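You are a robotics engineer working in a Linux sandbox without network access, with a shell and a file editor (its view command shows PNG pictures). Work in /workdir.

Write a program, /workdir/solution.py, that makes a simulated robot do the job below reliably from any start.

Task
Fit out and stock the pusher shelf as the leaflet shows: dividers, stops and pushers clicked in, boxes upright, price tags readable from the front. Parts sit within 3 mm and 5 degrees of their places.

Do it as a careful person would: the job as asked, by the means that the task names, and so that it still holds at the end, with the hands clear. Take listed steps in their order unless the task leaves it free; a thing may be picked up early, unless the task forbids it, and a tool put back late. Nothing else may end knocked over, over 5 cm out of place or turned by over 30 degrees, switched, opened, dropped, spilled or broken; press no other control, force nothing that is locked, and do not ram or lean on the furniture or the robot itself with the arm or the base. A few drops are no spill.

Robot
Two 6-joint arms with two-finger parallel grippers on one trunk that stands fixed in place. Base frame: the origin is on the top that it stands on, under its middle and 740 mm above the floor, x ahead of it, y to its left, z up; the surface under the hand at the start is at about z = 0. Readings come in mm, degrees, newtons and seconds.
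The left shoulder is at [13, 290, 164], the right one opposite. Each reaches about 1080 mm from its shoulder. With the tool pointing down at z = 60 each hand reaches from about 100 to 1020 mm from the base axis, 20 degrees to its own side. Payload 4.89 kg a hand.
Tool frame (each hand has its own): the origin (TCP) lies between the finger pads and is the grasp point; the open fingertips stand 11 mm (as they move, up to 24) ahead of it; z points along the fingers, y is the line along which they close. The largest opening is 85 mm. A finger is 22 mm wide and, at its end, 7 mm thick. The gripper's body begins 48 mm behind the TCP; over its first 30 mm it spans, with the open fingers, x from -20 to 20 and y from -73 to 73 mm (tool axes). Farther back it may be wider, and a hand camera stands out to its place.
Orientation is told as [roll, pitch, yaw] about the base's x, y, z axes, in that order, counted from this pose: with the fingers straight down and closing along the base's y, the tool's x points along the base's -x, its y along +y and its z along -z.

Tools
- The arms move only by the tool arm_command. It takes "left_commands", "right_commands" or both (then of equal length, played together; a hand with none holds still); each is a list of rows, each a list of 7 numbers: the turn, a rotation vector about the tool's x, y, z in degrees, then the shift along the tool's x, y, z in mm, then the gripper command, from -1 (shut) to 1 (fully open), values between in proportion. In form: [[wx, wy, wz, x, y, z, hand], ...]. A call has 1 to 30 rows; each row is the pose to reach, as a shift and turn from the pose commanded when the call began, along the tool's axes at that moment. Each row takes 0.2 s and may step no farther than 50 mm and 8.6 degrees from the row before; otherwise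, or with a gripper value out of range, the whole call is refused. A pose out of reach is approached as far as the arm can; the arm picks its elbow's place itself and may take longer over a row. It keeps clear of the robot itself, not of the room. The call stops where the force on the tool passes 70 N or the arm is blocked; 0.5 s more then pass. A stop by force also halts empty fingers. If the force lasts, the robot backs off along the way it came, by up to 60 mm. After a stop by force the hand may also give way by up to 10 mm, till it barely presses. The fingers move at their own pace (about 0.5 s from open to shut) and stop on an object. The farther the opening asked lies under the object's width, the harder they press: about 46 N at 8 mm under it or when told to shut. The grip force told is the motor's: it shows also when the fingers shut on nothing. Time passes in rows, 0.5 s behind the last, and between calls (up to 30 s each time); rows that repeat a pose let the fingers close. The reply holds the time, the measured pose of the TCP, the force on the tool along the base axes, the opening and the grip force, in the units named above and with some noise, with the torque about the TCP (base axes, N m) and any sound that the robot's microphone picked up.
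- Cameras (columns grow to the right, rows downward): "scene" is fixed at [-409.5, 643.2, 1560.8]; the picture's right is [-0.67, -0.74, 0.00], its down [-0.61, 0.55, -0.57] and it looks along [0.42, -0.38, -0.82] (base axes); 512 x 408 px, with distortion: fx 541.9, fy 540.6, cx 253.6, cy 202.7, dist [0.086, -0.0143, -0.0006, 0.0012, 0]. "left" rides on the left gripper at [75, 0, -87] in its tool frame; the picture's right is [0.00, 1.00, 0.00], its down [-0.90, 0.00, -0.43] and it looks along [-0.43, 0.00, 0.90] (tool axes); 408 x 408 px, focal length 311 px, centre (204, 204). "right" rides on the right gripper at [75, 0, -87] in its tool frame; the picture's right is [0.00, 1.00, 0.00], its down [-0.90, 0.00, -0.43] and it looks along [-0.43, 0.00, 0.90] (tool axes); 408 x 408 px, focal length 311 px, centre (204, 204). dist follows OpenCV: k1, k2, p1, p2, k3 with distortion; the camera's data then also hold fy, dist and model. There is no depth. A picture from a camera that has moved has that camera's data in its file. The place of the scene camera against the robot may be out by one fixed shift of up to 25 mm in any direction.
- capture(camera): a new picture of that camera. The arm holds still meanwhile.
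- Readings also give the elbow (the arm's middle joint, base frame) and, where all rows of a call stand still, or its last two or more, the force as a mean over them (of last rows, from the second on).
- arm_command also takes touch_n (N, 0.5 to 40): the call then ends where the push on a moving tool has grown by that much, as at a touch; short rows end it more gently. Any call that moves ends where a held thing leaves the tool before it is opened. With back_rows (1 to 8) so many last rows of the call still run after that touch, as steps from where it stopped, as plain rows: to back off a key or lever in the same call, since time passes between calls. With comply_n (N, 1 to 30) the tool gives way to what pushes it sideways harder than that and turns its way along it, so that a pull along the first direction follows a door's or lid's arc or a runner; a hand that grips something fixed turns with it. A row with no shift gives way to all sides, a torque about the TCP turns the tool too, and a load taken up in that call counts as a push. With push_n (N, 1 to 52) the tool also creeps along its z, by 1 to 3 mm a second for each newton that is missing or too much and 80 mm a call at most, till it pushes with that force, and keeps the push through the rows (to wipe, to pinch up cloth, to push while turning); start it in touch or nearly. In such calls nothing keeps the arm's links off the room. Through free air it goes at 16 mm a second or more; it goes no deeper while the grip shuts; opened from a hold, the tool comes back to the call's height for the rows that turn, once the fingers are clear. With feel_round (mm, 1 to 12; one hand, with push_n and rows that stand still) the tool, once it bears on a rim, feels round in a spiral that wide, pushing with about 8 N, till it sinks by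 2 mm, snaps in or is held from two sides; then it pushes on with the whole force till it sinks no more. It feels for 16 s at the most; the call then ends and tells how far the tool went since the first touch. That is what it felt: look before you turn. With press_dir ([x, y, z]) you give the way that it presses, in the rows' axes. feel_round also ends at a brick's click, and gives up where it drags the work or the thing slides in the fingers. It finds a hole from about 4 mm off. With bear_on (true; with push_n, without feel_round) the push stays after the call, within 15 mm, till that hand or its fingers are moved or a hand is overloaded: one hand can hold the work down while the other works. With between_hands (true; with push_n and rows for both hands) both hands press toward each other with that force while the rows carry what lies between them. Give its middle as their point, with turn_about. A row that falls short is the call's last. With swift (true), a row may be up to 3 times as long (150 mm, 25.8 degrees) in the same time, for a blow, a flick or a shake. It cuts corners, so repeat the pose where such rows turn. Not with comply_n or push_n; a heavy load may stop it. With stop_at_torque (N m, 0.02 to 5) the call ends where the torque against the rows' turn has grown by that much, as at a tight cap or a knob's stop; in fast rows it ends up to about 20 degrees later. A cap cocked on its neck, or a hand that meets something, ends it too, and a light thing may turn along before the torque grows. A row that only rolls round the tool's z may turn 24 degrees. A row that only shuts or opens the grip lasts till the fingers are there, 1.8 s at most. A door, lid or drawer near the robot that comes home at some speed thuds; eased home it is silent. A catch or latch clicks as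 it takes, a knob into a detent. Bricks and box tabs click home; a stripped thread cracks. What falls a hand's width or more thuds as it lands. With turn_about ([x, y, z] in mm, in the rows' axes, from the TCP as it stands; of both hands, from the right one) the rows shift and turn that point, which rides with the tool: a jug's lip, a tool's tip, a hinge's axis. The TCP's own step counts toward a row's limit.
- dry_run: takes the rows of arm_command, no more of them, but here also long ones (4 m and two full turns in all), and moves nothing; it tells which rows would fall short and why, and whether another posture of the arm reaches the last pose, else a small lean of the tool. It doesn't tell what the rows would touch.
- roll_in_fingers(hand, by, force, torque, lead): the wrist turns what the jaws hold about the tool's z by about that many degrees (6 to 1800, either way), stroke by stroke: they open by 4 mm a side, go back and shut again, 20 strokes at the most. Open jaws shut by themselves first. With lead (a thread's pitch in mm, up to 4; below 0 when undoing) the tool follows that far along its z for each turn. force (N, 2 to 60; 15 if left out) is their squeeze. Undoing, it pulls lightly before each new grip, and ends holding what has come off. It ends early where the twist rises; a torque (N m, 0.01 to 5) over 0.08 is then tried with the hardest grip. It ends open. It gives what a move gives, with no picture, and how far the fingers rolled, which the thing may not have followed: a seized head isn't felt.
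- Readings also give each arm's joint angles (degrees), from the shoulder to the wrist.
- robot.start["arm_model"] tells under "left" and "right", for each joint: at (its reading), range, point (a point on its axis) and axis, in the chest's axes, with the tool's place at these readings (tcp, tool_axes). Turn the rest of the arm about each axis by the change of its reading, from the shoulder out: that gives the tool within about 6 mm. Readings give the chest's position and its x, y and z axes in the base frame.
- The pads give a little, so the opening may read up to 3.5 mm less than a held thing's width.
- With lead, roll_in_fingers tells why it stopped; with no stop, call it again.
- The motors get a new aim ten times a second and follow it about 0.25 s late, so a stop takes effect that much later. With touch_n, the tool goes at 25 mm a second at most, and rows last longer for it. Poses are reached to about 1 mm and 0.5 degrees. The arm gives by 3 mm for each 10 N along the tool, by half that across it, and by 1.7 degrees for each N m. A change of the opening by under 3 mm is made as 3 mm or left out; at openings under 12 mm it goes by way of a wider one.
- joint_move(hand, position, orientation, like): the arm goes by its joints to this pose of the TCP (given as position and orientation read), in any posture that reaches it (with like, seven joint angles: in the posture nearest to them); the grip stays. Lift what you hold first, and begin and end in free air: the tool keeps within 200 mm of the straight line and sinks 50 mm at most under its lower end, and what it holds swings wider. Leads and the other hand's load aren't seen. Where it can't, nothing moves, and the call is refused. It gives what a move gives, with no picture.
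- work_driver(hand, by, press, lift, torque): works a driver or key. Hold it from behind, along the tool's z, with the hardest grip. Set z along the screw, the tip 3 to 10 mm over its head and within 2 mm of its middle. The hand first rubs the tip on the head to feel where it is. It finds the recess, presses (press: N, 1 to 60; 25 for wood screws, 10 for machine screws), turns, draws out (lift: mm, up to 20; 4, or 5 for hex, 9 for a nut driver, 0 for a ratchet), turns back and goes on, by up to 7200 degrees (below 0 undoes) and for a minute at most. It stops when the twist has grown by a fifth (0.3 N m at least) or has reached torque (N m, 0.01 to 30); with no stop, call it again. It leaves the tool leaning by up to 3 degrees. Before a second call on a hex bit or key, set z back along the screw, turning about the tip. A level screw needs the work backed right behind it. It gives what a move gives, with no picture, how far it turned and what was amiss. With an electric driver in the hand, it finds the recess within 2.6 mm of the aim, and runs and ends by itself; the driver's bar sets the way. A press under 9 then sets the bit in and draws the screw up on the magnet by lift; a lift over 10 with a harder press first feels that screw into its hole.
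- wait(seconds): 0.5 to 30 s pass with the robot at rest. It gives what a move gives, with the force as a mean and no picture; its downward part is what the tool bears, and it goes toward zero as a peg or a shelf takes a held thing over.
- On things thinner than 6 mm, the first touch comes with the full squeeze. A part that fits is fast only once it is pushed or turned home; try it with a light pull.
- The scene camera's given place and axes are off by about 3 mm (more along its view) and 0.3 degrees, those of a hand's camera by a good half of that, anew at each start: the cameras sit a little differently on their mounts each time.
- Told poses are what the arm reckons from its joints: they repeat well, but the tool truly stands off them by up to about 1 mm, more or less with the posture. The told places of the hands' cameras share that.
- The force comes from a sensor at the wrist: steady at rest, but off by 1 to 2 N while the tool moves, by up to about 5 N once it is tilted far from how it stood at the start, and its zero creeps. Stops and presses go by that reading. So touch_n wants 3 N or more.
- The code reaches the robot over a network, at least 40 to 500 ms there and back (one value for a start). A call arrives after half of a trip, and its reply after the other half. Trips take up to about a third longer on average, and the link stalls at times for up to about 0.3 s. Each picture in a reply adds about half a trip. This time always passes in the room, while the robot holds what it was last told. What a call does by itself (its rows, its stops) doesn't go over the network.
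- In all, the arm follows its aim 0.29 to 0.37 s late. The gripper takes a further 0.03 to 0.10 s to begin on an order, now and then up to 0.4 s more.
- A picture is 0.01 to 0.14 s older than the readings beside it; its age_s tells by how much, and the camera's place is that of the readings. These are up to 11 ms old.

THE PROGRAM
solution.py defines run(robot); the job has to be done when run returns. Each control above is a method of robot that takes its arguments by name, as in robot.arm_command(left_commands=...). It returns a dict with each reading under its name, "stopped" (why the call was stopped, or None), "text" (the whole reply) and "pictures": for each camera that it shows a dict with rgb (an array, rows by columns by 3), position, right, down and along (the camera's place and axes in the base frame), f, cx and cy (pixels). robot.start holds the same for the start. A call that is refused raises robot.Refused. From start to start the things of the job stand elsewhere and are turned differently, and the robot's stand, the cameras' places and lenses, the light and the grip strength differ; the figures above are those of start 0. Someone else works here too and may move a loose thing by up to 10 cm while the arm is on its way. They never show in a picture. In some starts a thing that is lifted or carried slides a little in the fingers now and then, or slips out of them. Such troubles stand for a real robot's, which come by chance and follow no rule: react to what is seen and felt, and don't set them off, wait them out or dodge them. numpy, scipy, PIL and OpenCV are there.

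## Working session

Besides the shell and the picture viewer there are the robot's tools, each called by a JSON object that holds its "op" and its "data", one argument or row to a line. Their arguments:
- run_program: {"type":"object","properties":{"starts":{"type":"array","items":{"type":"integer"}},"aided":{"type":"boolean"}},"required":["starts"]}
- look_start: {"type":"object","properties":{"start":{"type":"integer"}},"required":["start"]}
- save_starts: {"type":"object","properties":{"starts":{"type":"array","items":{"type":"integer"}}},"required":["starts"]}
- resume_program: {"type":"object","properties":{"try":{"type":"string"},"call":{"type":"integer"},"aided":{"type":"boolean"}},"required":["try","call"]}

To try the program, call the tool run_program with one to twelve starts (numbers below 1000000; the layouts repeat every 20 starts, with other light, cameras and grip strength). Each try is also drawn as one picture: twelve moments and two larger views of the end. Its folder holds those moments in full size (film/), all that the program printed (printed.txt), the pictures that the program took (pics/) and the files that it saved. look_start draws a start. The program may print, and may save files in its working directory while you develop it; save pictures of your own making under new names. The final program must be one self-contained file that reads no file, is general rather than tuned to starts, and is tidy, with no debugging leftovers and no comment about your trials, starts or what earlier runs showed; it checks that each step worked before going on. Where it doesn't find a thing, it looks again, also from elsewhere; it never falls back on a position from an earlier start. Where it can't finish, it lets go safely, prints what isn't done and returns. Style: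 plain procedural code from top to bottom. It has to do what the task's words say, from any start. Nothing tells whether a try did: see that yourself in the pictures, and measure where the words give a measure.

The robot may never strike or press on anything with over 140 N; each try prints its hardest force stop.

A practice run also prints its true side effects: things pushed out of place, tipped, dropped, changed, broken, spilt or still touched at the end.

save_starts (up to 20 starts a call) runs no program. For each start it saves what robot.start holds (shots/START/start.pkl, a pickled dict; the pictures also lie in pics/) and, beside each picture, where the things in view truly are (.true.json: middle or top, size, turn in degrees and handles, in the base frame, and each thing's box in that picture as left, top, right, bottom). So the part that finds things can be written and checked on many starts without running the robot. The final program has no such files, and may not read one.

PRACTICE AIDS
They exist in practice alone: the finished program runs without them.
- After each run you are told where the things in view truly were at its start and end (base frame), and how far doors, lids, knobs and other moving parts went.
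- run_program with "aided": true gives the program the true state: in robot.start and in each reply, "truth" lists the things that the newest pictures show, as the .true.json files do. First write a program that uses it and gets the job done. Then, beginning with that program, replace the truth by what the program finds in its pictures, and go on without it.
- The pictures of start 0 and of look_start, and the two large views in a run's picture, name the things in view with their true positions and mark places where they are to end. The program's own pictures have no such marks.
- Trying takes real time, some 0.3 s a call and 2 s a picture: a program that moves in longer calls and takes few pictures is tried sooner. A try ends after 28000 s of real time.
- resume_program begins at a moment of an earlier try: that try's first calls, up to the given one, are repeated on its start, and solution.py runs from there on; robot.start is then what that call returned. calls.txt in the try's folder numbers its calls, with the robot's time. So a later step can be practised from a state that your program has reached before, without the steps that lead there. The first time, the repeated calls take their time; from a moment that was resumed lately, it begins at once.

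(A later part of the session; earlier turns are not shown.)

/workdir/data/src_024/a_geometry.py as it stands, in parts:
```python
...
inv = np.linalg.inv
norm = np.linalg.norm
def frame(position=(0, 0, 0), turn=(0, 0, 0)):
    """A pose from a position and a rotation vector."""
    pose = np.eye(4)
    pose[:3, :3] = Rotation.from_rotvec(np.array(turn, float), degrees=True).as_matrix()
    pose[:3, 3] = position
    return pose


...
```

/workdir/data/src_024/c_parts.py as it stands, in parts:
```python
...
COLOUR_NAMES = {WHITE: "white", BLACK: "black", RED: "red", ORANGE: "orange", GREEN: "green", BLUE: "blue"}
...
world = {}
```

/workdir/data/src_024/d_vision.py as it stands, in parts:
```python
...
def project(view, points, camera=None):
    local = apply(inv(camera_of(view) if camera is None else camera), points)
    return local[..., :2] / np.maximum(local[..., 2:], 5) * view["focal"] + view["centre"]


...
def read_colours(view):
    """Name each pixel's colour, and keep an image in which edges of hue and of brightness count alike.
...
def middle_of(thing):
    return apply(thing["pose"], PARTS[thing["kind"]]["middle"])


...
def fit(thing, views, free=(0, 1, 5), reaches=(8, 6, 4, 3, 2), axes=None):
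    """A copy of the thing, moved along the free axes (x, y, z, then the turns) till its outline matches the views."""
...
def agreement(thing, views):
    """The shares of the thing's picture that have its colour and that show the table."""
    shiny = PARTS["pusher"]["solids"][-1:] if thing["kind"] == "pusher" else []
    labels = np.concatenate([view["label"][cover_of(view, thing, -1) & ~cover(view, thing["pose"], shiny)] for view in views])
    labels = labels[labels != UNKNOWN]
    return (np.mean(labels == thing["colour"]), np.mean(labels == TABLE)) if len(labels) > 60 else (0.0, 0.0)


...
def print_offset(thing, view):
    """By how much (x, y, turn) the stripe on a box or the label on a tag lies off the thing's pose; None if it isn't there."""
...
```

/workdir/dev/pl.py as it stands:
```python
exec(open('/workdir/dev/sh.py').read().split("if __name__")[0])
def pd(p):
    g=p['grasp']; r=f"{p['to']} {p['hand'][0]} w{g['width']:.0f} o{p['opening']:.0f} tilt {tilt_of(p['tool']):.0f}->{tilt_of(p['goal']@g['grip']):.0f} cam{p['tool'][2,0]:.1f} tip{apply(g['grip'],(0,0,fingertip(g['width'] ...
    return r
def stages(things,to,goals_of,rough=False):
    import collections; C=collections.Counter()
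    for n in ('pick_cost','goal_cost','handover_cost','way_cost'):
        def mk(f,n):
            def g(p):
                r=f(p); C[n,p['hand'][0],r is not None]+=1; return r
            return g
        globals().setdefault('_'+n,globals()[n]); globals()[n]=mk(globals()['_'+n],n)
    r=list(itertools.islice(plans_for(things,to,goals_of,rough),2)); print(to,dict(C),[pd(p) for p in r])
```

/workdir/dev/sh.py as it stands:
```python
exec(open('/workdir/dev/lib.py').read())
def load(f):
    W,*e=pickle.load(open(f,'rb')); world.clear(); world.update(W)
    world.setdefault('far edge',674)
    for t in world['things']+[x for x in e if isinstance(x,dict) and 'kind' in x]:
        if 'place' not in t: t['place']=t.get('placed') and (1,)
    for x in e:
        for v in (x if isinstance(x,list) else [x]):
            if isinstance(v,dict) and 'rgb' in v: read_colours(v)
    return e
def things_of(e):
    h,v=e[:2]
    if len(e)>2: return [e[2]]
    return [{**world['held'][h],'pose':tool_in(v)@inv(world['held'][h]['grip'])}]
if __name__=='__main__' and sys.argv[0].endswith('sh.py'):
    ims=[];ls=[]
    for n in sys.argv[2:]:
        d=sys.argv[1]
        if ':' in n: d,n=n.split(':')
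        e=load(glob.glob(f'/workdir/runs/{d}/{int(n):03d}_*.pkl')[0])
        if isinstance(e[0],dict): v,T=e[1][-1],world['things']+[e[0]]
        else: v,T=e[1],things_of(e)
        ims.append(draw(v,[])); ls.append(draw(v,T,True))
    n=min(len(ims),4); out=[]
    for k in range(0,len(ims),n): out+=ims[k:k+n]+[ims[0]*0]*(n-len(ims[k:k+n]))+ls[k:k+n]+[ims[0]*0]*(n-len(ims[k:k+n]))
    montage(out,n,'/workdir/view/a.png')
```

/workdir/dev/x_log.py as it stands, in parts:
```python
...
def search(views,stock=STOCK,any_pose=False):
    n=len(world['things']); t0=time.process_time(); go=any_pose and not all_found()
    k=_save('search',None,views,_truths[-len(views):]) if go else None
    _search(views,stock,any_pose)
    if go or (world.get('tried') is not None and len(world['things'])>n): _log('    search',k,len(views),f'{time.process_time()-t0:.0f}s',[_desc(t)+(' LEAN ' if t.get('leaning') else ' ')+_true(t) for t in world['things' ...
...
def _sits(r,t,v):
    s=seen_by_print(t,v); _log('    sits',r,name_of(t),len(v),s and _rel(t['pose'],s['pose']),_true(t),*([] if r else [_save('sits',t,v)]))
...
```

```bash
cd /workdir; for s in 48 55; do echo == $s; sed -n '/FILL box/,$p' runs/025_start$s/log.txt | grep -v "track True\|take ->\|heard snap\|sits True [a-z]* tag" | cut -c1-175; done
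```

```text
== 48
[619s c368] FILL box red (-27, 72.0, 0) real 1098
[629s c372]   take right>shelf red box (305.1,-395.9,45.0) yaw 131.8 tilt 0 n351 s0.96 w30 open42 tilt 0->0 tip[ 0.  -0.  57.5] way1 cost 0.7
[650s c386]     lower 0.2 [0.9, 0.9, 0.6]
[654s c390]     sits True red box 1 [ 0.  -0.7  0. ] [ 0.   0.  -0.1] 
[654s c390] FILL box green (-27, -72.0, 0) real 1166
[662s c393]   take right>shelf green box (393.3,-296.6,45.0) yaw 11.8 tilt 0 n374 s0.90 w30 open42 tilt 0->0 tip[ 0.  -0.  55.5] way1 cost 0.7
[682s c407]     lower 0.2 [0.4, 1.0, -0.1]
[686s c411]     sits True green box 1 [-0.5 -0.1  0. ] [0.  0.  0.3] 
[686s c411] FILL box blue (-27, 0.0, 0) real 1227
[690s c413]   take right>shelf blue box (393.6,-528.0,45.0) yaw 13.8 tilt 0 n189 s0.90 w30 open42 tilt 0->0 tip[ 0.  -0.  55.5] way1 cost 0.7
[712s c427]     lower 2.3 [0.6, 1.0, 0.8]
[716s c431]     sits True blue box 1 [-0.1 -0.9  0. ] [0.  0.  0.4] 
[716s c431] FILL box red (6, 72.0, 0) real 1279
[723s c433]   take right>shelf red box (380.0,-385.0,45.0) yaw -7.1 tilt 0 n326 s0.97 w56 open68 tilt 0->0 tip[ 0.   0.  55.5] way1 cost 1.5
[745s c447]     lower 0.1 [0.3, 0.7, 0.5]
[749s c451]     sits True red box 1 [-0.6 -0.6  0. ] [ 0.   0.  -0.3] 
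[749s c451] FILL box green (6, -72.0, 0) real 1337
[753s c453]   take right>shelf green box (320.0,-319.4,45.0) yaw -12.4 tilt 0 n64 s0.96 w56 open68 tilt 0->0 tip[ 0.   0.  55.5] way1 cost 1.5
[775s c467]     lower 0.4 [0.4, 1.1, -0.2]
[779s c471]     sits True green box 1 [-0.5 -0.5  0. ] [0. 0. 0.] 
[779s c471] FILL box blue (6, 0.0, 0) real 1390
[785s c473]   take right>shelf blue box (308.7,-502.0,45.0) yaw -84.2 tilt 0 n208 s0.88 w56 open68 tilt 0->0 tip[ 0.  0. 79.] way1 cost 5.0
[809s c487]     lower -0.4 [-0.2, 0.8, 0.1]
[813s c491]     sits True blue box 1 [-1.3 -0.4  0. ] [0.  0.  0.1] 
[813s c491] FILL pusher black (47, 72.0, -6.0) real 1457
[826s c495]   take left>shelf black pusher (300.4,292.5,33.0) yaw 0.2 tilt 0 n347 s0.98 w18 open30 tilt 8->8 tip[ 1.4  0.  17.5] way1 cost 2.1
[848s c509]     lower 1.5 [-0.4, -0.1, 0.2]
[851s c510]     click True [ 0.9 -0.3 -5.2] [-0.1  0.1  0.1] [-4.9, 6.7, 42.0]
[854s c512] FILL pusher black (47, 0.0, -6.0) real 1545
[858s c514]   take left>shelf black pusher (398.2,268.9,33.0) yaw 16.8 tilt 0 n378 s0.99 w18 open30 tilt 8->8 tip[ 1.7  0.  19.5] way1 cost 2.2
[881s c528]     lower 1.5 [-0.4, 0.4, -0.4]
[884s c529]     click True [ 1.7 -0.3 -5.5] [-0.2  0.2 -0.2] [-7.8, 9.8, 43.2]
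[887s c531] FILL pusher black (47, -72.0, -6.0) real 1605
[891s c533]   take left>shelf black pusher (229.2,286.6,33.0) yaw -0.2 tilt 0 n446 s0.94 w18 open30 tilt 15->15 tip[-1.8  0.  20.2] way1 cost 2.4
[914s c547]     lower 1.3 [0.2, 0.0, 0.1]
[917s c548]     click True [ 0.8 -0.3 -4.5] [-0.3  0.3 -0.3] [-6.9, 6.9, 43.0]
[932s c559]     sits True red box 3 [-0.2 -0.7  0. ] [ 0.   0.  -0.1] 
[932s c559]     sits True green box 3 [-0.4 -0.2  0. ] [0.  0.  0.3] 
[932s c559]     sits True blue box 3 [ 0.2 -1.   0. ] [0.  0.  0.2] 
[932s c559]     sits True red box 3 [0.4 1.1 0. ] [0.  0.  1.1] 
[932s c559]     sits False green box 3 [-0.3 -3.   0. ] [ 0.   0.  -0.6]  4
[932s c559]     sits True blue box 3 [-0.9 -0.3  0. ] [0.  0.  0.3] 
[953s c564]   take right>shelf green box (328.4,-173.4,73.0) yaw -0.6 tilt 0 nNone s0.00 w56 open63 tilt 0->0 tip[ 0.   0.  77.5] way1 cost 7.0
[974s c578]     lower 0.1 [0.1, 1.0, -0.2]
[978s c582]     sits True green box 1 [ 0.5 -1.3  0. ] [ 0.   0.  -0.2] 
[990s c591]     sits True red box 3 [ 0.  -0.9  0. ] [ 0.   0.  -0.7] 
[990s c591]     sits True green box 3 [-0.5 -0.   0. ] [0.  0.  0.3] 
[990s c591]     sits True blue box 3 [ 0.  -0.9  0. ] [0.  0.  0.2] 
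[990s c591]     sits True red box 3 [0.2 1.3 0. ] [0.  0.  1.1] 
[990s c591]     sits True blue box 3 [-1.  -0.2  0. ] [0.  0.  0.3] 
[990s c591]     sits True green box 3 [ 0.7 -1.1  0. ] [ 0.   0.  -0.1] 
[1001s c593] END real 1805 cpu 103
== 55
[787s c492] FILL box red (-27, 72.0, 0) real 1413
[795s c495]   take right>shelf red box (302.1,-349.3,45.0) yaw -9.2 tilt 0 n343 s0.97 w30 open42 tilt 0->0 tip[ 0.  -0.  55.5] way1 cost 0.7
[815s c509]     lower -0.6 [0.4, -0.7, -0.1]
[819s c513]     sits True red box 1 [0.7 0.5 0. ] [ 0.   0.  -0.2] 
[819s c513] FILL box green (-27, -72.0, 0) real 1478
[827s c516]   take right>shelf green box (375.9,-230.8,45.0) yaw -127.5 tilt 0 n560 s0.86 w30 open42 tilt 0->0 tip[ 0.  -0.  55.5] way1 cost 0.7
[847s c530]     lower 0.1 [-0.3, -1.0, 0.5]
[851s c534]     sits True green box 1 [-1.   0.7  0. ] [0.  0.  0.2] 
[851s c534] FILL box blue (-27, 0.0, 0) real 1543
[858s c537]   take right>shelf blue box (395.8,-387.1,45.0) yaw -3.4 tilt 0 n254 s0.79 w30 open42 tilt 0->0 tip[ 0.  -0.  55.5] way1 cost 0.7
[877s c551]     lower -0.5 [-0.9, -1.7, 2.6]
[881s c555]     sits True blue box 1 [0.8 0.3 0. ] [0.  0.  0.1] 
[881s c555] FILL box red (6, 72.0, 0) real 1601
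[887s c557]   take right>shelf red box (452.1,-301.3,45.0) yaw -159.0 tilt 0 n201 s0.98 w56 open68 tilt 0->0 tip[ 0.   0.  55.5] way1 cost 1.5
[918s c573]     lower 0.0 [-0.6, -0.6, 0.6]
[921s c577]     sits True red box 1 [-1.  -0.1  0. ] [ 0.   0.  -0.1] 
[921s c577] FILL box green (6, -72.0, 0) real 1669
[931s c580]   take right>shelf green box (287.3,-252.5,45.0) yaw -22.6 tilt 0 n489 s0.87 w56 open68 tilt 0->0 tip[ 0.   0.  55.5] way1 cost 1.5
[952s c594]     lower 0.1 [-0.2, -0.6, -0.1]
[956s c598]     sits True green box 1 [-0.2  0.8  0. ] [0.  0.  0.4] 
[956s c598] FILL box blue (6, 0.0, 0) real 1731
[961s c600]   take right>shelf blue box (430.2,-468.3,45.0) yaw 14.6 tilt 0 n90 s0.83 w56 open68 tilt 8->8 tip[-0.1  0.  79. ] way1 cost 5.1
[983s c614]     lower -0.1 [0.2, -0.6, 0.8]
[986s c618]     sits True blue box 1 [0.2 0.6 0. ] [0.  0.  0.6] 
[986s c618] FILL pusher black (47, 72.0, -6.0) real 1792
[999s c622]   take left>shelf black pusher (254.5,330.3,33.0) yaw 31.0 tilt 0 n386 s0.96 w18 open30 tilt 15->15 tip[-2.3  0.  21. ] way1 cost 2.5
[1020s c636]     lower 1.3 [-0.9, -0.8, 0.5]
[1022s c637]     click True [ 0.  -0.1 -0.5] [ 0.2  0.4 -0.1] [-11.0, 6.2, 47.5]
[1026s c639] FILL pusher black (47, 0.0, -6.0) real 1860
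[1037s c643]   take right>shelf black pusher (140.5,307.0,33.0) yaw -7.0 tilt 0 n285 s0.98 w18 open30 tilt 15->15 tip[ 1.7  0.  21. ] way1 cost 6.3
[1058s c657]     lower 6.0 [0.5, -0.1, 0.0]
      stopped: stopped in row 10 (right hand): it sank and bears again, or is held from two sides; the commanded pose is now the measured one
[1066s c658]     click True [-1.1 -1.  -0.8] [-0.1  3.3  0.1] [0.7, 0.5, 0.5]
[1068s c660] FILL pusher black (47, -72.0, -6.0) real 1924
[1077s c664]   take left>table black pusher (362.7,352.8,18.0) yaw -165.0 tilt 90 n313 s0.99 w18 open30 tilt 38->52 tip[-5.6  0.  22.7] way1 cost 5.1
[1087s c673]   put_on_table [340. 300.   0.]
[1100s c679]     lower 0.4 [-0.5, -0.8, 0.6]
[1111s c684]   take left>shelf black pusher (340.0,300.0,33.0) yaw 30.0 tilt 0 nNone s0.00 w18 open30 tilt 8->8 tip[ 1.4  0.  17.5] way1 cost 2.1
[1133s c698]     lower 1.3 [-0.4, -0.1, -0.2]
[1136s c699]     click True [-0.3 -0.3 -0.1] [-0.1  0.6 -0. ] [-9.7, 9.4, 45.8]
[1150s c710]     sits True red box 3 [ 0.8 -0.2  0. ] [ 0.   0.  -0.5] 
[1150s c710]     sits True green box 3 [-0.6 -0.   0. ] [0.  0.  0.1] 
[1150s c710]     sits True blue box 3 [0.5 0.1 0. ] [ 0.   0.  -0.1] 
[1150s c710]     sits False red box 3 [-0.8 -3.5  0. ] [0.  0.  1.3]  8
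[1150s c710]     sits True green box 3 [ 0.4 -0.9  0. ] [ 0.   0.  -1.6] 
[1150s c710]     sits True blue box 3 [0.1 0.7 0. ] [0.  0.  0.3] 
[1171s c714]   take left>shelf red box (330.7,27.9,73.0) yaw -178.7 tilt 0 nNone s0.00 w56 open63 tilt 0->0 tip[ 0.   0.  77.5] way1 cost 7.0
[1190s c728]     lower 0.2 [-0.4, 0.2, -0.4]
[1194s c732]     sits True red box 1 [-0.5  0.7  0. ] [0.  0.  0.2] 
[1205s c741]     sits True red box 3 [ 0.9 -0.   0. ] [ 0.   0.  -0.5] 
[1205s c741]     sits True green box 3 [-0.6  0.1  0. ] [0.  0.  0.3] 
[1205s c741]     sits True blue box 3 [ 0.6 -0.1  0. ] [ 0.   0.  -0.2] 
[1205s c741]     sits True green box 3 [ 0.7 -0.9  0. ] [ 0.   0.  -1.6] 
[1205s c741]     sits True blue box 3 [0.2 0.1 0. ] [0.  0.  0.4] 
[1205s c741]     sits True red box 3 [-0.4 -0.   0. ] [0.  0.  0.2] 
[1219s c744] END real 2145 cpu 126
```

```bash
cd /workdir; export OMP_NUM_THREADS=1 OPENBLAS_NUM_THREADS=1; python3 - <<'E'
import re,glob,numpy as np
for f in sorted(glob.glob('runs/025_start*/log.txt')+glob.glob('runs/021_start*/log.txt')):
    L=open(f).read().split('\n'); first={}; cur=None; fin=[]; tk={}
    for l in L:
        m=re.search(r'FILL box (\w+) \((-?\d+)',l)
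        if m: cur=(m[1],int(m[2]))
        if 'FILL pusher' in l: cur='p'
        m=re.search(r'take .*>shelf \w+ box .* w(\d+) open(\d+) tilt (\d+)->(\d+) tip(\[.*?\])',l)
        if m and cur!='p': tk[cur]=m[1]+' '+m[4]+' '+m[5].split()[-1]
        m=re.search(r'sits \w+ (\w+) box (\d) \[(.*?)\] \[(.*?)\]',l)
        if m:
            v=np.array(m[3].split(),float)[:2].tolist()+[float(m[4].split()[2])]
            if cur=='p': fin.append((m[1],v))
            elif m[2]=='1': first[cur]=v
    if len(fin)>=6 and len(first)==6:
        print(f[5:16],tk[list(first)[-1]],' | '.join(f"{k[0][0]}{k[1]} {np.round(np.subtract(fin[i][1],first[k]),1)}" for i,k in enumerate(first) if fin[i][0]==k[0] and k[1]==6))
E
sed -n 480,491p runs/025_start48/moves.txt | cut -c1-230
```

```text
021_start13 56 0 79.] b6 [ 0.6 -0.2 -0.2] | r6 [ 0.1  0.3 -0.3] | g6 [-0.2 -0.2  0. ]
021_start19 56 0 79.] b6 [ 0.   0.  -0.2] | r6 [0.  0.4 0.1] | g6 [ 0.1 -0.2  0.1]
021_start5/ 56 0 77.5] b6 [0.4 0.3 0. ] | r6 [0.2 0.2 0.2] | g6 [ 0.2  0.1 -0.1]
025_start43 56 0 79.] r6 [ 0.4  0.3 -0.1] | g6 [ 0.4 -0.5  0. ] | b6 [0.3 0.3 0.4]
025_start44 56 0 79.] r6 [0.  0.4 0. ] | g6 [-0.2 -0.1 -0.1] | b6 [-0.2  0.2  0. ]
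025_start46 56 0 79.] r6 [-0.3 -0.2  0.1] | g6 [ 0.2 -0.1  0. ] | b6 [0.  0.4 0. ]
025_start48 56 0 79.] r6 [1.  1.7 1.4] | g6 [ 0.2 -2.5 -0.6] | b6 [0.4 0.1 0.2]
025_start49 56 0 79.] r6 [-0.1 -1.5  1.6] | g6 [-0.7  2.  -1.1] | b6 [0.3 0.  0.1]
025_start51 56 0 79.] r6 [ 0.2  0.  -0.1] | g6 [0.2 0.  0.2] | b6 [0.1 0.  0.5]
025_start55 56 8 ] r6 [ 0.2 -3.4  1.4] | g6 [ 0.6 -1.7 -2. ] | b6 [-0.1  0.1 -0.3]
025_start57 56 0 79.] r6 [-0.4  0.1 -0.1] | g6 [-0.6  0.1  0. ] | b6 [ 0.5  0.2 -0.3]
025_start58 56 0 79.] r6 [ 0.7 -0.4  0.3] | g6 [-0.4  0.4 -0.1] | b6 [-0.2  0.2  0.1]
480 793.7 right 1 [0.0, -0.0, 0.0, -0.0, 0.0, 0.0, 0.26] {} -> [307.9, -503.1, 98.5] [0.1, 0.1, -84.5] F [-0.4, 0.3, 0.8] T [-0.12, 0.02, 0.01] o 55.2 8.3 None 
481 795.0 right 3 [0.0, 0.0, 0.0, 0.01, -0.01, -16.0, 0.26] {} -> [308.0, -503.2, 114.6] [0.1, 0.1, -84.5] F [0.5, 1.0, -1.0] T [-0.16, 0.07, -0.02] o 55.2 9.1 None 
482 796.8 right 5 [0.04, -0.06, -0.24, 0.67, 1.18, -139.26, 0.26] {} -> [309.7, -501.9, 253.9] [-0.1, -0.1, -84.0] F [0.0, 0.6, -1.1] T [-0.1, 0.0, 0.0] o 55.2 9.3 None 
483 dry_run every row is in reach
484 800.5 right 12 [-0.15, -0.08, -84.14, 399.19, 61.04, -0.49, 0.26] {} -> [328.2, -98.4, 254.1] [0.1, -0.1, -0.1] F [0.2, 0.3, -0.8] T [-0.04, 0.02, 0.01] o 55.2 8.7 None 
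485 801.5 right 1 [0.05, 0.0, -0.06, -0.5, -0.22, 1.05, 0.26] {} -> [329.4, -99.6, 253.0] [0.1, -0.1, -0.2] F [0.3, 0.6, -0.7] T [-0.11, 0.07, 0.02] o 55.2 8.7 None 
486 806.9 right 12 [0.05, 0.0, -0.11, 0.3, 0.27, 117.0, 0.26] {'touch_n': 4} -> [328.8, -99.1, 135.6] [0.1, -0.1, 0.3] F [0.3, 0.4, -1.0] T [-0.08, 0.05, 0.03] o 55.2 8.6 None 
487 808.7 right 5 [0.05, 0.0, 0.14, -0.19, 0.12, 10.3, 0.26] {'touch_n': 4} -> [329.3, -99.0, 126.6] [0.0, -0.1, 0.3] F [-0.2, 0.8, 0.1] T [-0.17, 0.01, -0.01] o 55.2 9.0 None 
488 809.8 right 1 [-0.0, -0.0, -0.0, 0.0, 0.0, 0.0, 0.41] {} -> [329.3, -98.9, 125.5] [0.0, -0.1, 0.3] F [0.0, 1.0, -0.3] T [-0.15, 0.0, 0.0] o 60.0 0.0 None 
489 811.6 right 5 [0.0, 0.0, 0.21, -0.25, 0.01, -128.22, 0.41] {} -> [329.4, -98.9, 254.2] [-0.1, 0.1, -0.2] F [0.3, 1.0, -0.9] T [-0.13, 0.02, -0.02] o 60.0 0.0 None 
490 812.8 right 1 [0.0, 0.0, 0.0, 0.0, -0.0, 0.0, 1.0] {} -> [329.5, -98.9, 254.0] [-0.1, 0.1, -0.2] F [0.3, 0.7, -0.7] T [-0.09, 0.03, -0.02] o 84.8 0.0 None 
491 capture 
```

```bash
cd /workdir; export OMP_NUM_THREADS=1 OPENBLAS_NUM_THREADS=1; cat > dev/t34.py <<'E'
exec(open('/workdir/dev/pl.py').read())
run=sys.argv[1]
t,V=load(glob.glob(f'/workdir/runs/{run}/*_sits.pkl')[0])
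base=V[-1]
def pic(f):
    j=json.load(open(f[:-3]+'json')); rgb=cv2.imread(f)[...,::-1].copy()
    told=frame(j['position']); told[:3,:3]=Rotation.from_matrix(np.column_stack([j['right'],j['down'],j['along']])).as_matrix()
    v={**base,'hand':f.split('_')[-1][:-4],'told':told,'rgb':rgb,'focal':j['f']}; read_colours(v); return v
boxes=[b for b in world['things'] if b['kind']=='box' and b['pose'][0,3]>315]
for f in sorted(glob.glob(f'/workdir/runs/{run}/pics/*t.png'))[-26:]:
    v=pic(f); o=[print_offset(b,v) for b in boxes]
    if any(o): print(f[-13:],v['told'][:3,3].round(),[(COLOUR_NAMES[b['colour']][0],x and np.round(x,1).tolist()) for b,x in zip(boxes,o)])
E
python3 dev/t34.py 025_start48; echo; python3 dev/t34.py 025_start55; sed -n 505,512p runs/025_start48/moves.txt | cut -c1-240; sed -n 524,531p runs/025_start48/moves.txt | cut -c1-240; sed -n 610,618p runs/025_start55/moves.txt | cut -c1-230
```

```text
499_right.png [253. -28. 316.] [('r', [-0.6, -0.6, -0.3]), ('g', None), ('b', None)]
519_right.png [ 254. -172.  316.] [('r', None), ('g', [-0.5, -0.5, 0.0]), ('b', None)]
540_right.png [254. -99. 341.] [('r', [-0.2, 1.1, 1.1]), ('g', [-0.9, -2.6, -0.5]), ('b', [-1.3, -0.4, 0.1])]
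/605_left.png [285. -28. 318.] [('r', [0.6, 1.3, 1.2]), ('g', [-0.0, -2.9, -0.6]), ('b', [-0.6, -0.0, 0.3])]
/608_left.png [222. -98. 318.] [('r', None), ('g', None), ('b', [-1.1, -0.3, 0.3])]
/611_left.png [ 285. -167.  318.] [('r', [0.2, 0.9, 1.1]), ('g', [-0.5, -3.2, -0.7]), ('b', [-1.0, -0.5, 0.2])]
617_right.png [ 253. -174.  338.] [('r', None), ('g', [-0.7, -2.7, -0.7]), ('b', [-1.2, -0.4, 0.5])]
619_right.png [ 253. -174.  251.] [('r', None), ('g', [-0.5, -2.6, -0.7]), ('b', [-0.9, -0.4, 0.2])]
635_right.png [ 254. -172.  339.] [('r', None), ('g', [0.5, -1.3, -0.2]), ('b', [-1.0, 0.1, 0.2])]
638_right.png [287. -28. 317.] [('r', [0.1, 1.3, 1.1]), ('g', [0.7, -1.1, -0.1]), ('b', [-1.1, -0.1, 0.2])]
641_right.png [ 222. -100.  317.] [('r', None), ('g', None), ('b', [-1.1, -0.3, 0.3])]
644_right.png [ 287. -170.  317.] [('r', [0.3, 1.3, 1.1]), ('g', [0.8, -1.1, -0.2]), ('b', [-0.9, -0.1, 0.3])]

629_right.png [406.  25. 316.] [('r', [-1.0, -0.1, -0.1]), ('g', None), ('b', None)]
650_right.png [ 255. -120.  316.] [('r', None), ('g', [-0.2, 0.8, 0.4]), ('b', None)]
671_right.png [271. -46. 350.] [('r', [-0.9, -3.5, 1.2]), ('g', [0.6, -0.9, -1.5]), ('b', [0.2, 0.6, 0.6])]
/760_left.png [287.  22. 318.] [('r', [-1.0, -3.5, 1.3]), ('g', [0.7, -0.5, -1.6]), ('b', [0.4, 0.8, 0.3])]
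/763_left.png [225. -48. 318.] [('r', None), ('g', None), ('b', [0.1, 0.9, 0.3])]
/766_left.png [ 288. -119.  318.] [('r', [-0.5, -3.4, 1.3]), ('g', [0.2, -1.2, -1.6]), ('b', [-0.2, 0.4, 0.3])]
/771_left.png [405.  29. 340.] [('r', [-1.0, -3.2, 1.2]), ('g', None), ('b', [0.5, 0.4, 0.4])]
/773_left.png [405.  30. 252.] [('r', [-1.1, -2.0, 1.0]), ('g', None), ('b', [0.5, 0.4, 0.5])]
/789_left.png [404.  24. 340.] [('r', [-0.5, 0.7, 0.2]), ('g', None), ('b', [0.6, -0.3, 0.5])]
/792_left.png [287.  21. 318.] [('r', [-0.5, 0.1, 0.2]), ('g', [0.8, -0.9, -1.6]), ('b', [0.4, 0.1, 0.4])]
/795_left.png [223. -48. 318.] [('r', None), ('g', None), ('b', [-0.1, 0.0, 0.5])]
/798_left.png [ 288. -118.  318.] [('r', [-0.4, -0.2, 0.2]), ('g', [0.6, -1.0, -1.6]), ('b', [0.3, 0.1, 0.3])]
505 dry_run every row is in reach
506 839.8 left 8 [0.13, 0.05, 0.12, -68.53, -318.98, -9.23, -0.81] {} -> [373.3, -26.6, 195.8] [0.0, 7.3, -0.1] F [-0.4, 0.6, -0.9] T [-0.07, -0.05, 0.03] o 17.9 36.6 None 
507 840.8 left 1 [0.01, 0.1, -0.07, -1.21, 0.39, 6.6, -0.81] {} -> [373.8, -26.4, 189.4] [0.0, 7.3, -0.1] F [-0.4, 0.2, -0.7] T [-0.04, -0.02, 0.03] o 17.9 36.4 None 
508 846.2 left 12 [0.01, 0.1, -0.07, -15.17, 0.29, 116.01, -0.81] {'touch_n': 4} -> [373.7, -25.1, 72.6] [-0.2, 7.8, -0.1] F [0.3, -0.6, -0.1] T [0.07, 0.04, 0.01] o 17.9 36.4 None 
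509 848.1 left 5 [-0.09, -0.15, -0.07, -1.56, -0.34, 10.49, -0.81] {'touch_n': 4} -> [374.1, -25.9, 64.9] [-0.2, 7.7, -0.1] F [-0.4, -0.1, 0.2] T [0.04, -0.09, 0.03] o 17.9 36.3 None stopped in row 5 (left hand): the force on the tool chang
510 850.8 left 10 [-0.0, 0.0, -0.0, 0.0, 0.0, 0.0, -0.81] {'push_n': 48, 'press_dir': [-0.13398618541829194, 0.0034591769085475354, 0.9909771623060596]} -> [375.0, -26.0, 58.2] [-0.1, 7.6, 0.1] F [-4.9, 6.7, 42.0] T [0.14, 0.35, -0.11] o 17
511 852.4 left 1 [0.0, 0.0, 0.0, -0.0, 0.0, -0.0, -0.34] {} -> [375.1, -26.1, 59.3] [-0.1, 7.5, 0.1] F [-0.3, -0.3, 3.7] T [0.02, -0.07, 0.02] o 27.5 0.0 None 
512 854.1 left 5 [-0.11, -0.05, 0.06, 18.04, -0.29, -136.46, -0.34] {} -> [373.7, -25.9, 179.6] [0.1, 7.6, 0.2] F [0.0, -0.5, -1.1] T [0.08, 0.05, 0.01] o 27.5 0.0 None 
524 dry_run every row is in reach
525 872.6 left 12 [-2.28, -0.04, 16.53, 132.41, -344.75, 18.05, -0.81] {} -> [374.1, -98.4, 198.4] [0.1, 7.8, 0.3] F [-0.6, 0.1, -0.7] T [0.01, -0.05, 0.03] o 17.9 37.4 None 
526 873.7 left 1 [0.03, -0.15, 0.13, -0.69, 0.28, 6.72, -0.81] {} -> [373.7, -97.4, 192.1] [0.1, 7.8, -0.2] F [-0.3, 0.3, -0.6] T [-0.02, -0.04, 0.04] o 17.9 37.4 None 
527 879.1 left 12 [0.07, -0.15, -0.12, -15.58, -0.31, 116.06, -0.81] {'touch_n': 4} -> [374.0, -98.3, 75.2] [-0.1, 7.1, -0.2] F [-0.3, 0.1, -0.2] T [-0.01, -0.04, 0.03] o 17.9 37.5 None 
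528 880.9 left 5 [-0.03, 0.2, -0.12, -1.19, 0.25, 10.58, -0.81] {'touch_n': 4} -> [374.2, -98.2, 67.4] [-0.1, 7.3, -0.1] F [-0.4, 0.4, -0.4] T [-0.01, 0.0, 0.04] o 17.9 37.7 None stopped in row 5 (left hand): the force on the tool changed b
529 883.6 left 10 [0.0, 0.0, 0.0, 0.0, 0.0, 0.0, -0.81] {'push_n': 48, 'press_dir': [-0.12706460860135038, 0.0017311815066292703, 0.9918929318487839]} -> [375.5, -98.0, 60.4] [-0.2, 7.7, -0.2] F [-7.8, 9.8, 43.2] T [0.21, 0.4, -0.01] o 17.9
530 885.4 left 1 [-0.0, -0.0, -0.0, 0.0, 0.0, 0.0, -0.34] {} -> [375.5, -98.0, 60.1] [-0.2, 7.7, -0.2] F [-0.4, -0.3, -0.6] T [0.05, -0.04, 0.03] o 27.5 0.0 None 
531 887.2 left 5 [-0.17, -0.2, -0.23, 18.58, -0.48, -137.4, -0.34] {} -> [374.2, -98.0, 181.7] [0.0, 7.2, 0.3] F [0.0, -0.2, -1.2] T [0.04, 0.02, 0.0] o 27.5 0.0 None 
610 dry_run every row is in reach
611 974.5 right 10 [-1.94, -0.2, 14.52, -9.12, 431.69, -1.55, 0.26] {} -> [332.0, -46.4, 252.8] [-0.1, 7.2, 0.2] F [0.0, -0.1, -1.0] T [0.04, -0.01, 0.02] o 55.6 8.6 None 
612 975.4 right 1 [-0.07, 0.15, 0.12, -0.39, -0.38, 0.45, 0.26] {} -> [333.2, -47.3, 252.5] [0.2, 7.6, -0.3] F [0.3, 0.0, -0.7] T [0.02, 0.03, 0.03] o 55.6 8.3 None 
613 980.8 right 12 [0.12, -0.05, -0.13, -15.08, -0.13, 115.87, 0.26] {'touch_n': 4} -> [333.0, -47.3, 135.4] [0.2, 7.6, -0.3] F [-0.1, -0.3, -0.6] T [0.05, -0.02, 0.01] o 55.6 8.1 None 
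614 982.6 right 5 [0.12, -0.05, -0.13, -1.18, 0.05, 10.23, 0.26] {'touch_n': 4} -> [333.1, -47.3, 126.7] [-0.1, 7.2, 0.2] F [0.2, -0.6, 0.8] T [0.08, 0.0, 0.01] o 55.6 8.1 None stopped in row 5 (right hand): the force on the tool 
615 983.7 right 1 [0.0, 0.0, 0.0, -0.0, 0.0, 0.0, 0.41] {} -> [333.1, -47.3, 126.6] [-0.1, 7.2, 0.2] F [0.0, -0.4, 0.4] T [0.09, 0.0, 0.03] o 60.0 0.1 None 
616 985.4 right 5 [-0.13, 0.3, 0.24, 15.94, -0.22, -126.15, 0.41] {} -> [333.1, -46.9, 253.8] [-0.1, 7.8, 0.2] F [0.3, -0.1, -0.3] T [0.03, 0.06, -0.01] o 60.0 0.1 None 
617 986.4 right 1 [-0.0, 0.0, 0.0, 0.0, 0.0, 0.0, 1.0] {} -> [333.0, -47.1, 253.7] [-0.1, 7.8, -0.3] F [-0.2, 0.1, -0.4] T [0.01, -0.04, 0.01] o 85.2 0.1 None 
618 capture 
```

```bash
cd /workdir; export OMP_NUM_THREADS=1 OPENBLAS_NUM_THREADS=1; awk '/c536\]/{f=1} f{print} /c571\]/{exit}' runs/025_start51/log.txt | cut -c1-170; sed -n 545,554p runs/025_start51/moves.txt | cut -c1-220;  awk '/c583\]/{f=1} f{print}' runs/025_start58/log.txt | cut -c1-170 | head -8; grep -B6 "c583\]" runs/025_start58/log.txt | cut -c1-170 | head -7; python3 dev/sh.py 025_start51 3 5 025_start46:6 025_start57:4
```

```text
[1031s c536]   take left>table black pusher (223.8,435.4,18.0) yaw 152.3 tilt 90 n408 s0.98 w18 open30 tilt 30->60 tip[-6.1  0.  23.5] way1 cost 4.9
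[1031s c537]     track True black pusher (224.5,435.1,18.0) yaw 152.4 tilt 90 n73 s1.00
[1033s c539]     search None 1 0s ['black pusher (203.9,350.3,20.4) yaw -118.4 tilt 90 n23 s0.88 ']
[1033s c539]     track False black pusher (224.5,435.1,18.0) yaw 152.4 tilt 90 n73 s1.00 3
[1037s c541]   take -> False 85.2 0.0
[1039s c543]   take left>table black pusher (203.9,350.3,20.4) yaw -118.4 tilt 90 n23 s0.88 w4 open16 tilt 38->52 tip[-16.2   7.9  48.9] way1 cost 5.1
[1039s c544]     track True black pusher (203.9,350.3,20.4) yaw -118.4 tilt 90 n23 s0.88
[1042s c546]     track True black pusher (203.9,350.3,20.4) yaw -118.4 tilt 90 n23 s0.88
[1055s c554]   take -> False 16.0 0.0
[1064s c557]   take left>table black pusher (203.9,350.3,20.4) yaw -118.4 tilt 90 n23 s0.88 w4 open16 tilt 30->60 tip[-16.2  13.   47.5] way1 cost 5.2
[1066s c559]     find_lost [('pusher', 3)]
[1080s c571]     search 4 5 2s ['black pusher (201.9,349.4,18.0) yaw 151.4 tilt 90 n388 s0.98 ']
545 1041.6 left 4 [-0.07, -0.07, 0.07, 70.24, 9.74, 92.03, 1.0] {} -> [239.1, 349.3, 72.1] [-6.0, -37.5, 155.3] F [-0.2, 0.0, 0.9] T [-0.05, -0.16, 0.07] o 85.2 0.1 None 
546 capture 
547 1043.7 left 1 [-0.0, 0.0, -0.0, -0.0, -0.0, 0.0, -0.64] {} -> [239.0, 349.3, 72.1] [-6.0, -37.4, 155.3] F [-0.2, -0.2, 0.9] T [-0.04, -0.14, 0.05] o 15.1 0.1 None 
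548 1044.8 left 1 [0.05, 0.07, 0.08, 0.03, 0.08, 0.17, -0.64] {} -> [239.0, 349.3, 72.1] [-6.0, -37.4, 155.3] F [-0.1, -0.1, 0.9] T [-0.05, -0.13, 0.07] o 15.1 0.0 None 
549 1047.2 left 4 [0.04, 0.03, 0.06, 23.55, 3.26, 30.73, -0.64] {'touch_n': 7} -> [239.0, 349.3, 32.6] [-6.0, -37.5, 155.3] F [0.3, 0.2, 0.8] T [-0.06, -0.07, 0.1] o 15.1 0.1 None 
550 1048.6 left 1 [-0.0, -0.0, -0.0, -0.0, -0.0, 0.0, -1.0] {} -> [239.0, 349.3, 32.6] [-6.0, -37.4, 155.3] F [-0.2, 0.1, 0.9] T [-0.07, -0.12, 0.07] o 0.0 33.4 None 
551 1049.9 left 1 [-0.0, 0.0, 0.0, 0.0, 0.0, -0.0, -0.64] {} -> [239.0, 349.3, 32.6] [-6.0, -37.5, 155.3] F [0.0, 0.0, 0.9] T [-0.06, -0.1, 0.08] o 16.0 0.0 None 
552 1051.4 left 3 [0.06, 0.12, 0.09, -23.91, -3.19, -30.93, -0.64] {} -> [238.5, 349.0, 72.0] [-6.0, -37.4, 154.8] F [-0.1, 0.0, 0.7] T [-0.05, -0.09, 0.06] o 16.0 0.0 None 
553 1053.3 left 5 [-0.12, 0.01, -0.14, -70.44, -9.85, -91.89, -0.64] {} -> [238.6, 349.6, 188.0] [-6.0, -37.4, 155.3] F [-0.1, -0.1, 0.6] T [-0.02, -0.11, 0.05] o 16.0 0.2 None 
554 1054.6 left 1 [-0.0, -0.0, -0.0, -0.0, 0.0, 0.0, -0.64] {} -> [238.7, 349.6, 188.0] [-6.0, -37.5, 155.3] F [0.2, -0.2, 0.6] T [-0.01, -0.07, 0.06] o 16.0 0.0 None 
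[1049s c583]   take -> True 36.9 43.4
[1049s c583]   put_on_table [320. 326.  20.]
[1057s c588]     lower 0.8 [0.5, 0.4, 0.5]
[1060s c590]     find_lost [('pusher', 3)]
[1093s c608]     search 7 5 2s ['black pusher (341.0,300.5,20.4) yaw 38.1 tilt 90 n445 s0.86 ']
[1103s c611]   take left>table black pusher (341.0,300.5,20.4) yaw 38.1 tilt 90 n445 s0.86 w4 open16 tilt 30->60 tip[-16.2 -13.   47.5] way1 cost 5.1
[1103s c612]     track True black pusher (341.6,300.3,20.4) yaw 38.6 tilt 90 n100 s0.84
[1105s c614]     track True black pusher (341.3,300.3,20.4) yaw 38.0 tilt 90 n200 s0.85
      heard snap
[1024s c569]     click True [-0.1 -0.1 -0.5] [ 0.1  0.5 -0.1] [-9.7, 9.4, 47.4]
[1028s c571] FILL pusher black (47, -72.0, -6.0) real 1792
[1037s c574]   take left>table black pusher (609.2,222.1,20.4) yaw 38.1 tilt 90 n340 s0.90 w38 open50 tilt 30->30 tip[-9.7  1.2 18.5] way1 ROUGH cost 8.9
[1037s c575]     track True black pusher (608.6,222.4,20.4) yaw 38.1 tilt 90 n74 s0.69
[1039s c577]     track True black pusher (608.7,222.2,20.4) yaw 38.3 tilt 90 n137 s0.63
[1049s c583]   take -> True 36.9 43.4
```

View /workdir/view/a.png

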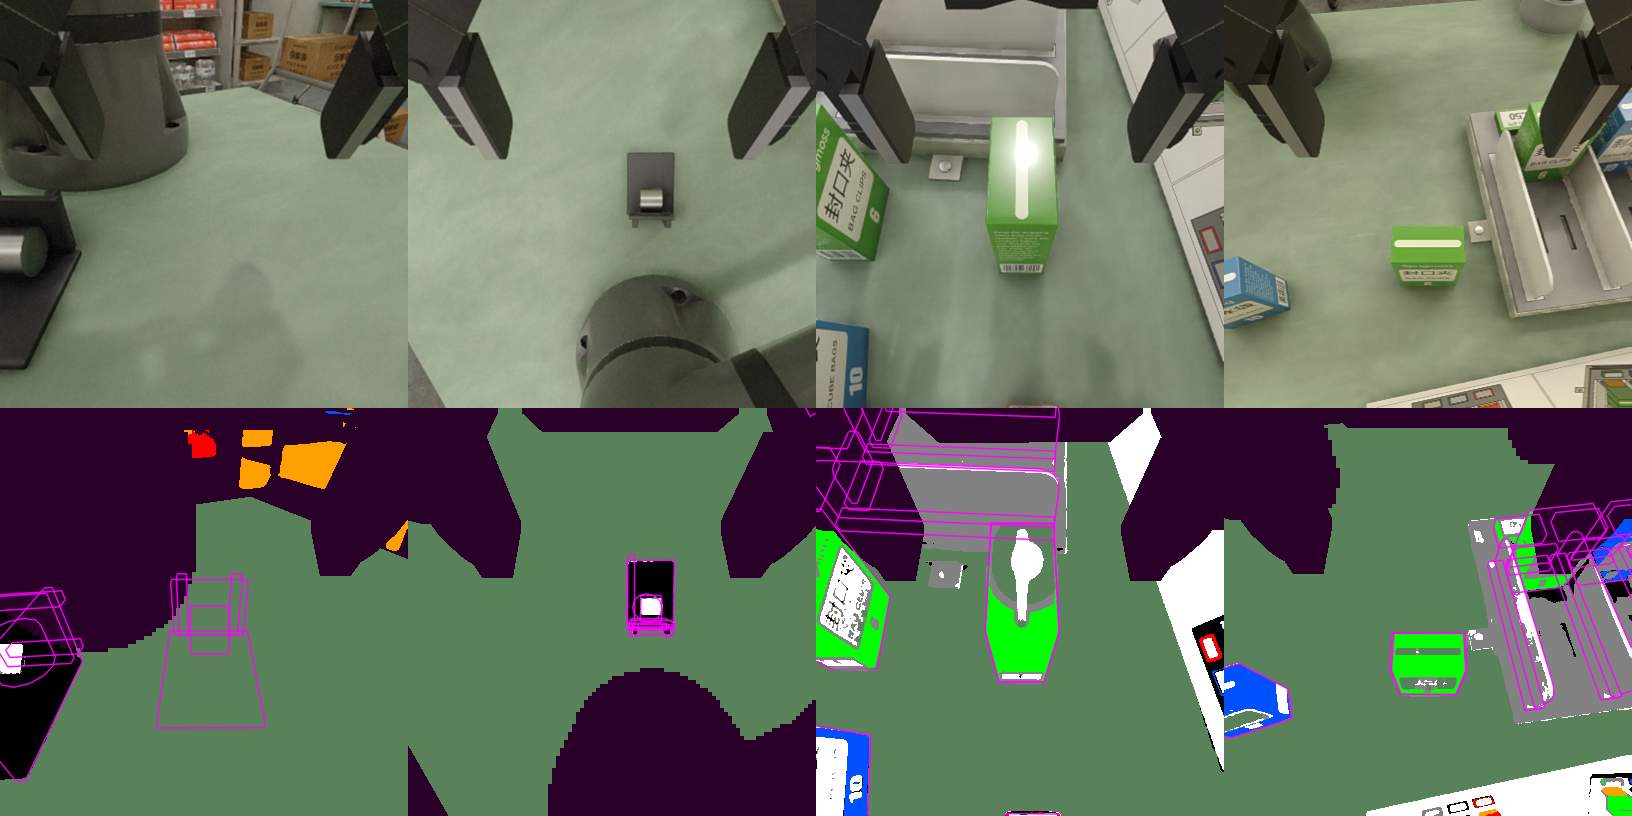

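```bash
cd /workdir; export OMP_NUM_THREADS=1 OPENBLAS_NUM_THREADS=1; cat > dev/t35.py <<'E'
exec(open('/workdir/dev/pl.py').read())
_,V0=load('/workdir/runs/025_start47/005_track.pkl'); base=V0[-1]
mask=base['robot']
for d in sorted(glob.glob('/workdir/runs/025_start*')+glob.glob('/workdir/runs/021_start*')):
    load(d+'/001_survey.pkl')
    ly=[t for t in world['things'] if t['kind'] in('stop','divider') and t['pose'][2,2]<.9]
    if not ly: continue
    for t in ly:
        out=[]; prev=[]
        for f in sorted(glob.glob(d+'/pics/*t.png'))[22:]:
            j=json.load(open(f[:-3]+'json'))
            told=frame(j['position']); told[:3,:3]=Rotation.from_matrix(np.column_stack([j['right'],j['down'],j['along']])).as_matrix()
            v={**base,'hand':f.split('_')[-1][:-4],'told':told,'focal':j['f']}
            if norm(told[:3,3]-middle_of(t))>310 or norm(project(v,middle_of(t)[None])[0]-204)>150: continue
            v['rgb']=cv2.imread(f)[...,::-1].copy(); read_colours(v)
            if agreement(t,[v])[0]<.7: continue
            m=frame(middle_of(t))
            a,b=[fit({**t,'pose':m@frame(turn=(0,0,y))@inv(m)@t['pose']},[v],reaches=(8,5,3,2)) for y in (0,180)]
            out.append(f"{a['matched']}/{b['matched']}({a['support']:.2f}/{b['support']:.2f})")
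        print(d[-11:],t['kind'],' '.join(out))
E
python3 dev/t35.py
```

```text
021_start13 stop 65/33(0.98/0.50) 56/22(0.93/0.35)
021_start16 stop 63/49(0.97/0.77) 60/40(0.94/0.62) 60/39(0.91/0.61) 58/21(0.94/0.36)
021_start19 divider 99/59(0.92/0.50) 111/93(0.97/0.82) 103/38(0.99/0.40)
021_start19 divider 144/114(0.96/0.76) 110/63(0.92/0.53)
/021_start5 stop 66/58(1.00/0.89) 61/42(0.92/0.64) 55/26(0.86/0.41) 65/39(1.00/0.59) 52/20(0.91/0.32)
/021_start5 stop 58/40(0.91/0.63) 50/31(0.82/0.50) 66/53(1.00/0.90) 61/28(0.98/0.44)
025_start43 stop 34/28(0.57/0.42) 43/19(0.69/0.31)
025_start47 stop 22/0(0.71/0.00) 60/49(0.95/0.74) 58/30(0.92/0.48)
025_start47 stop 63/43(0.95/0.65) 46/23(0.77/0.37)
025_start47 divider 92/64(0.88/0.56) 138/98(0.92/0.67) 99/37(0.96/0.39) 131/100(0.87/0.67) 121/87(0.82/0.64)
025_start48 stop 66/55(1.00/0.90) 59/24(0.98/0.39)
025_start48 divider 113/96(0.99/0.83) 99/36(0.95/0.36)
025_start49 stop 61/45(0.95/0.74) 58/46(0.91/0.71) 58/38(0.91/0.60)
025_start55 stop 47/31(0.77/0.53) 66/40(1.00/0.61) 59/19(0.98/0.31)
025_start55 divider 145/63(0.97/0.43) 88/48(0.95/0.59) 145/115(0.96/0.77) 108/60(0.94/0.51)
025_start58 stop 64/37(1.00/0.58) 55/21(0.96/0.34)
025_start58 stop 55/40(0.87/0.65) 36/22(0.95/0.58) 64/35(0.97/0.54) 48/22(0.80/0.35)
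```

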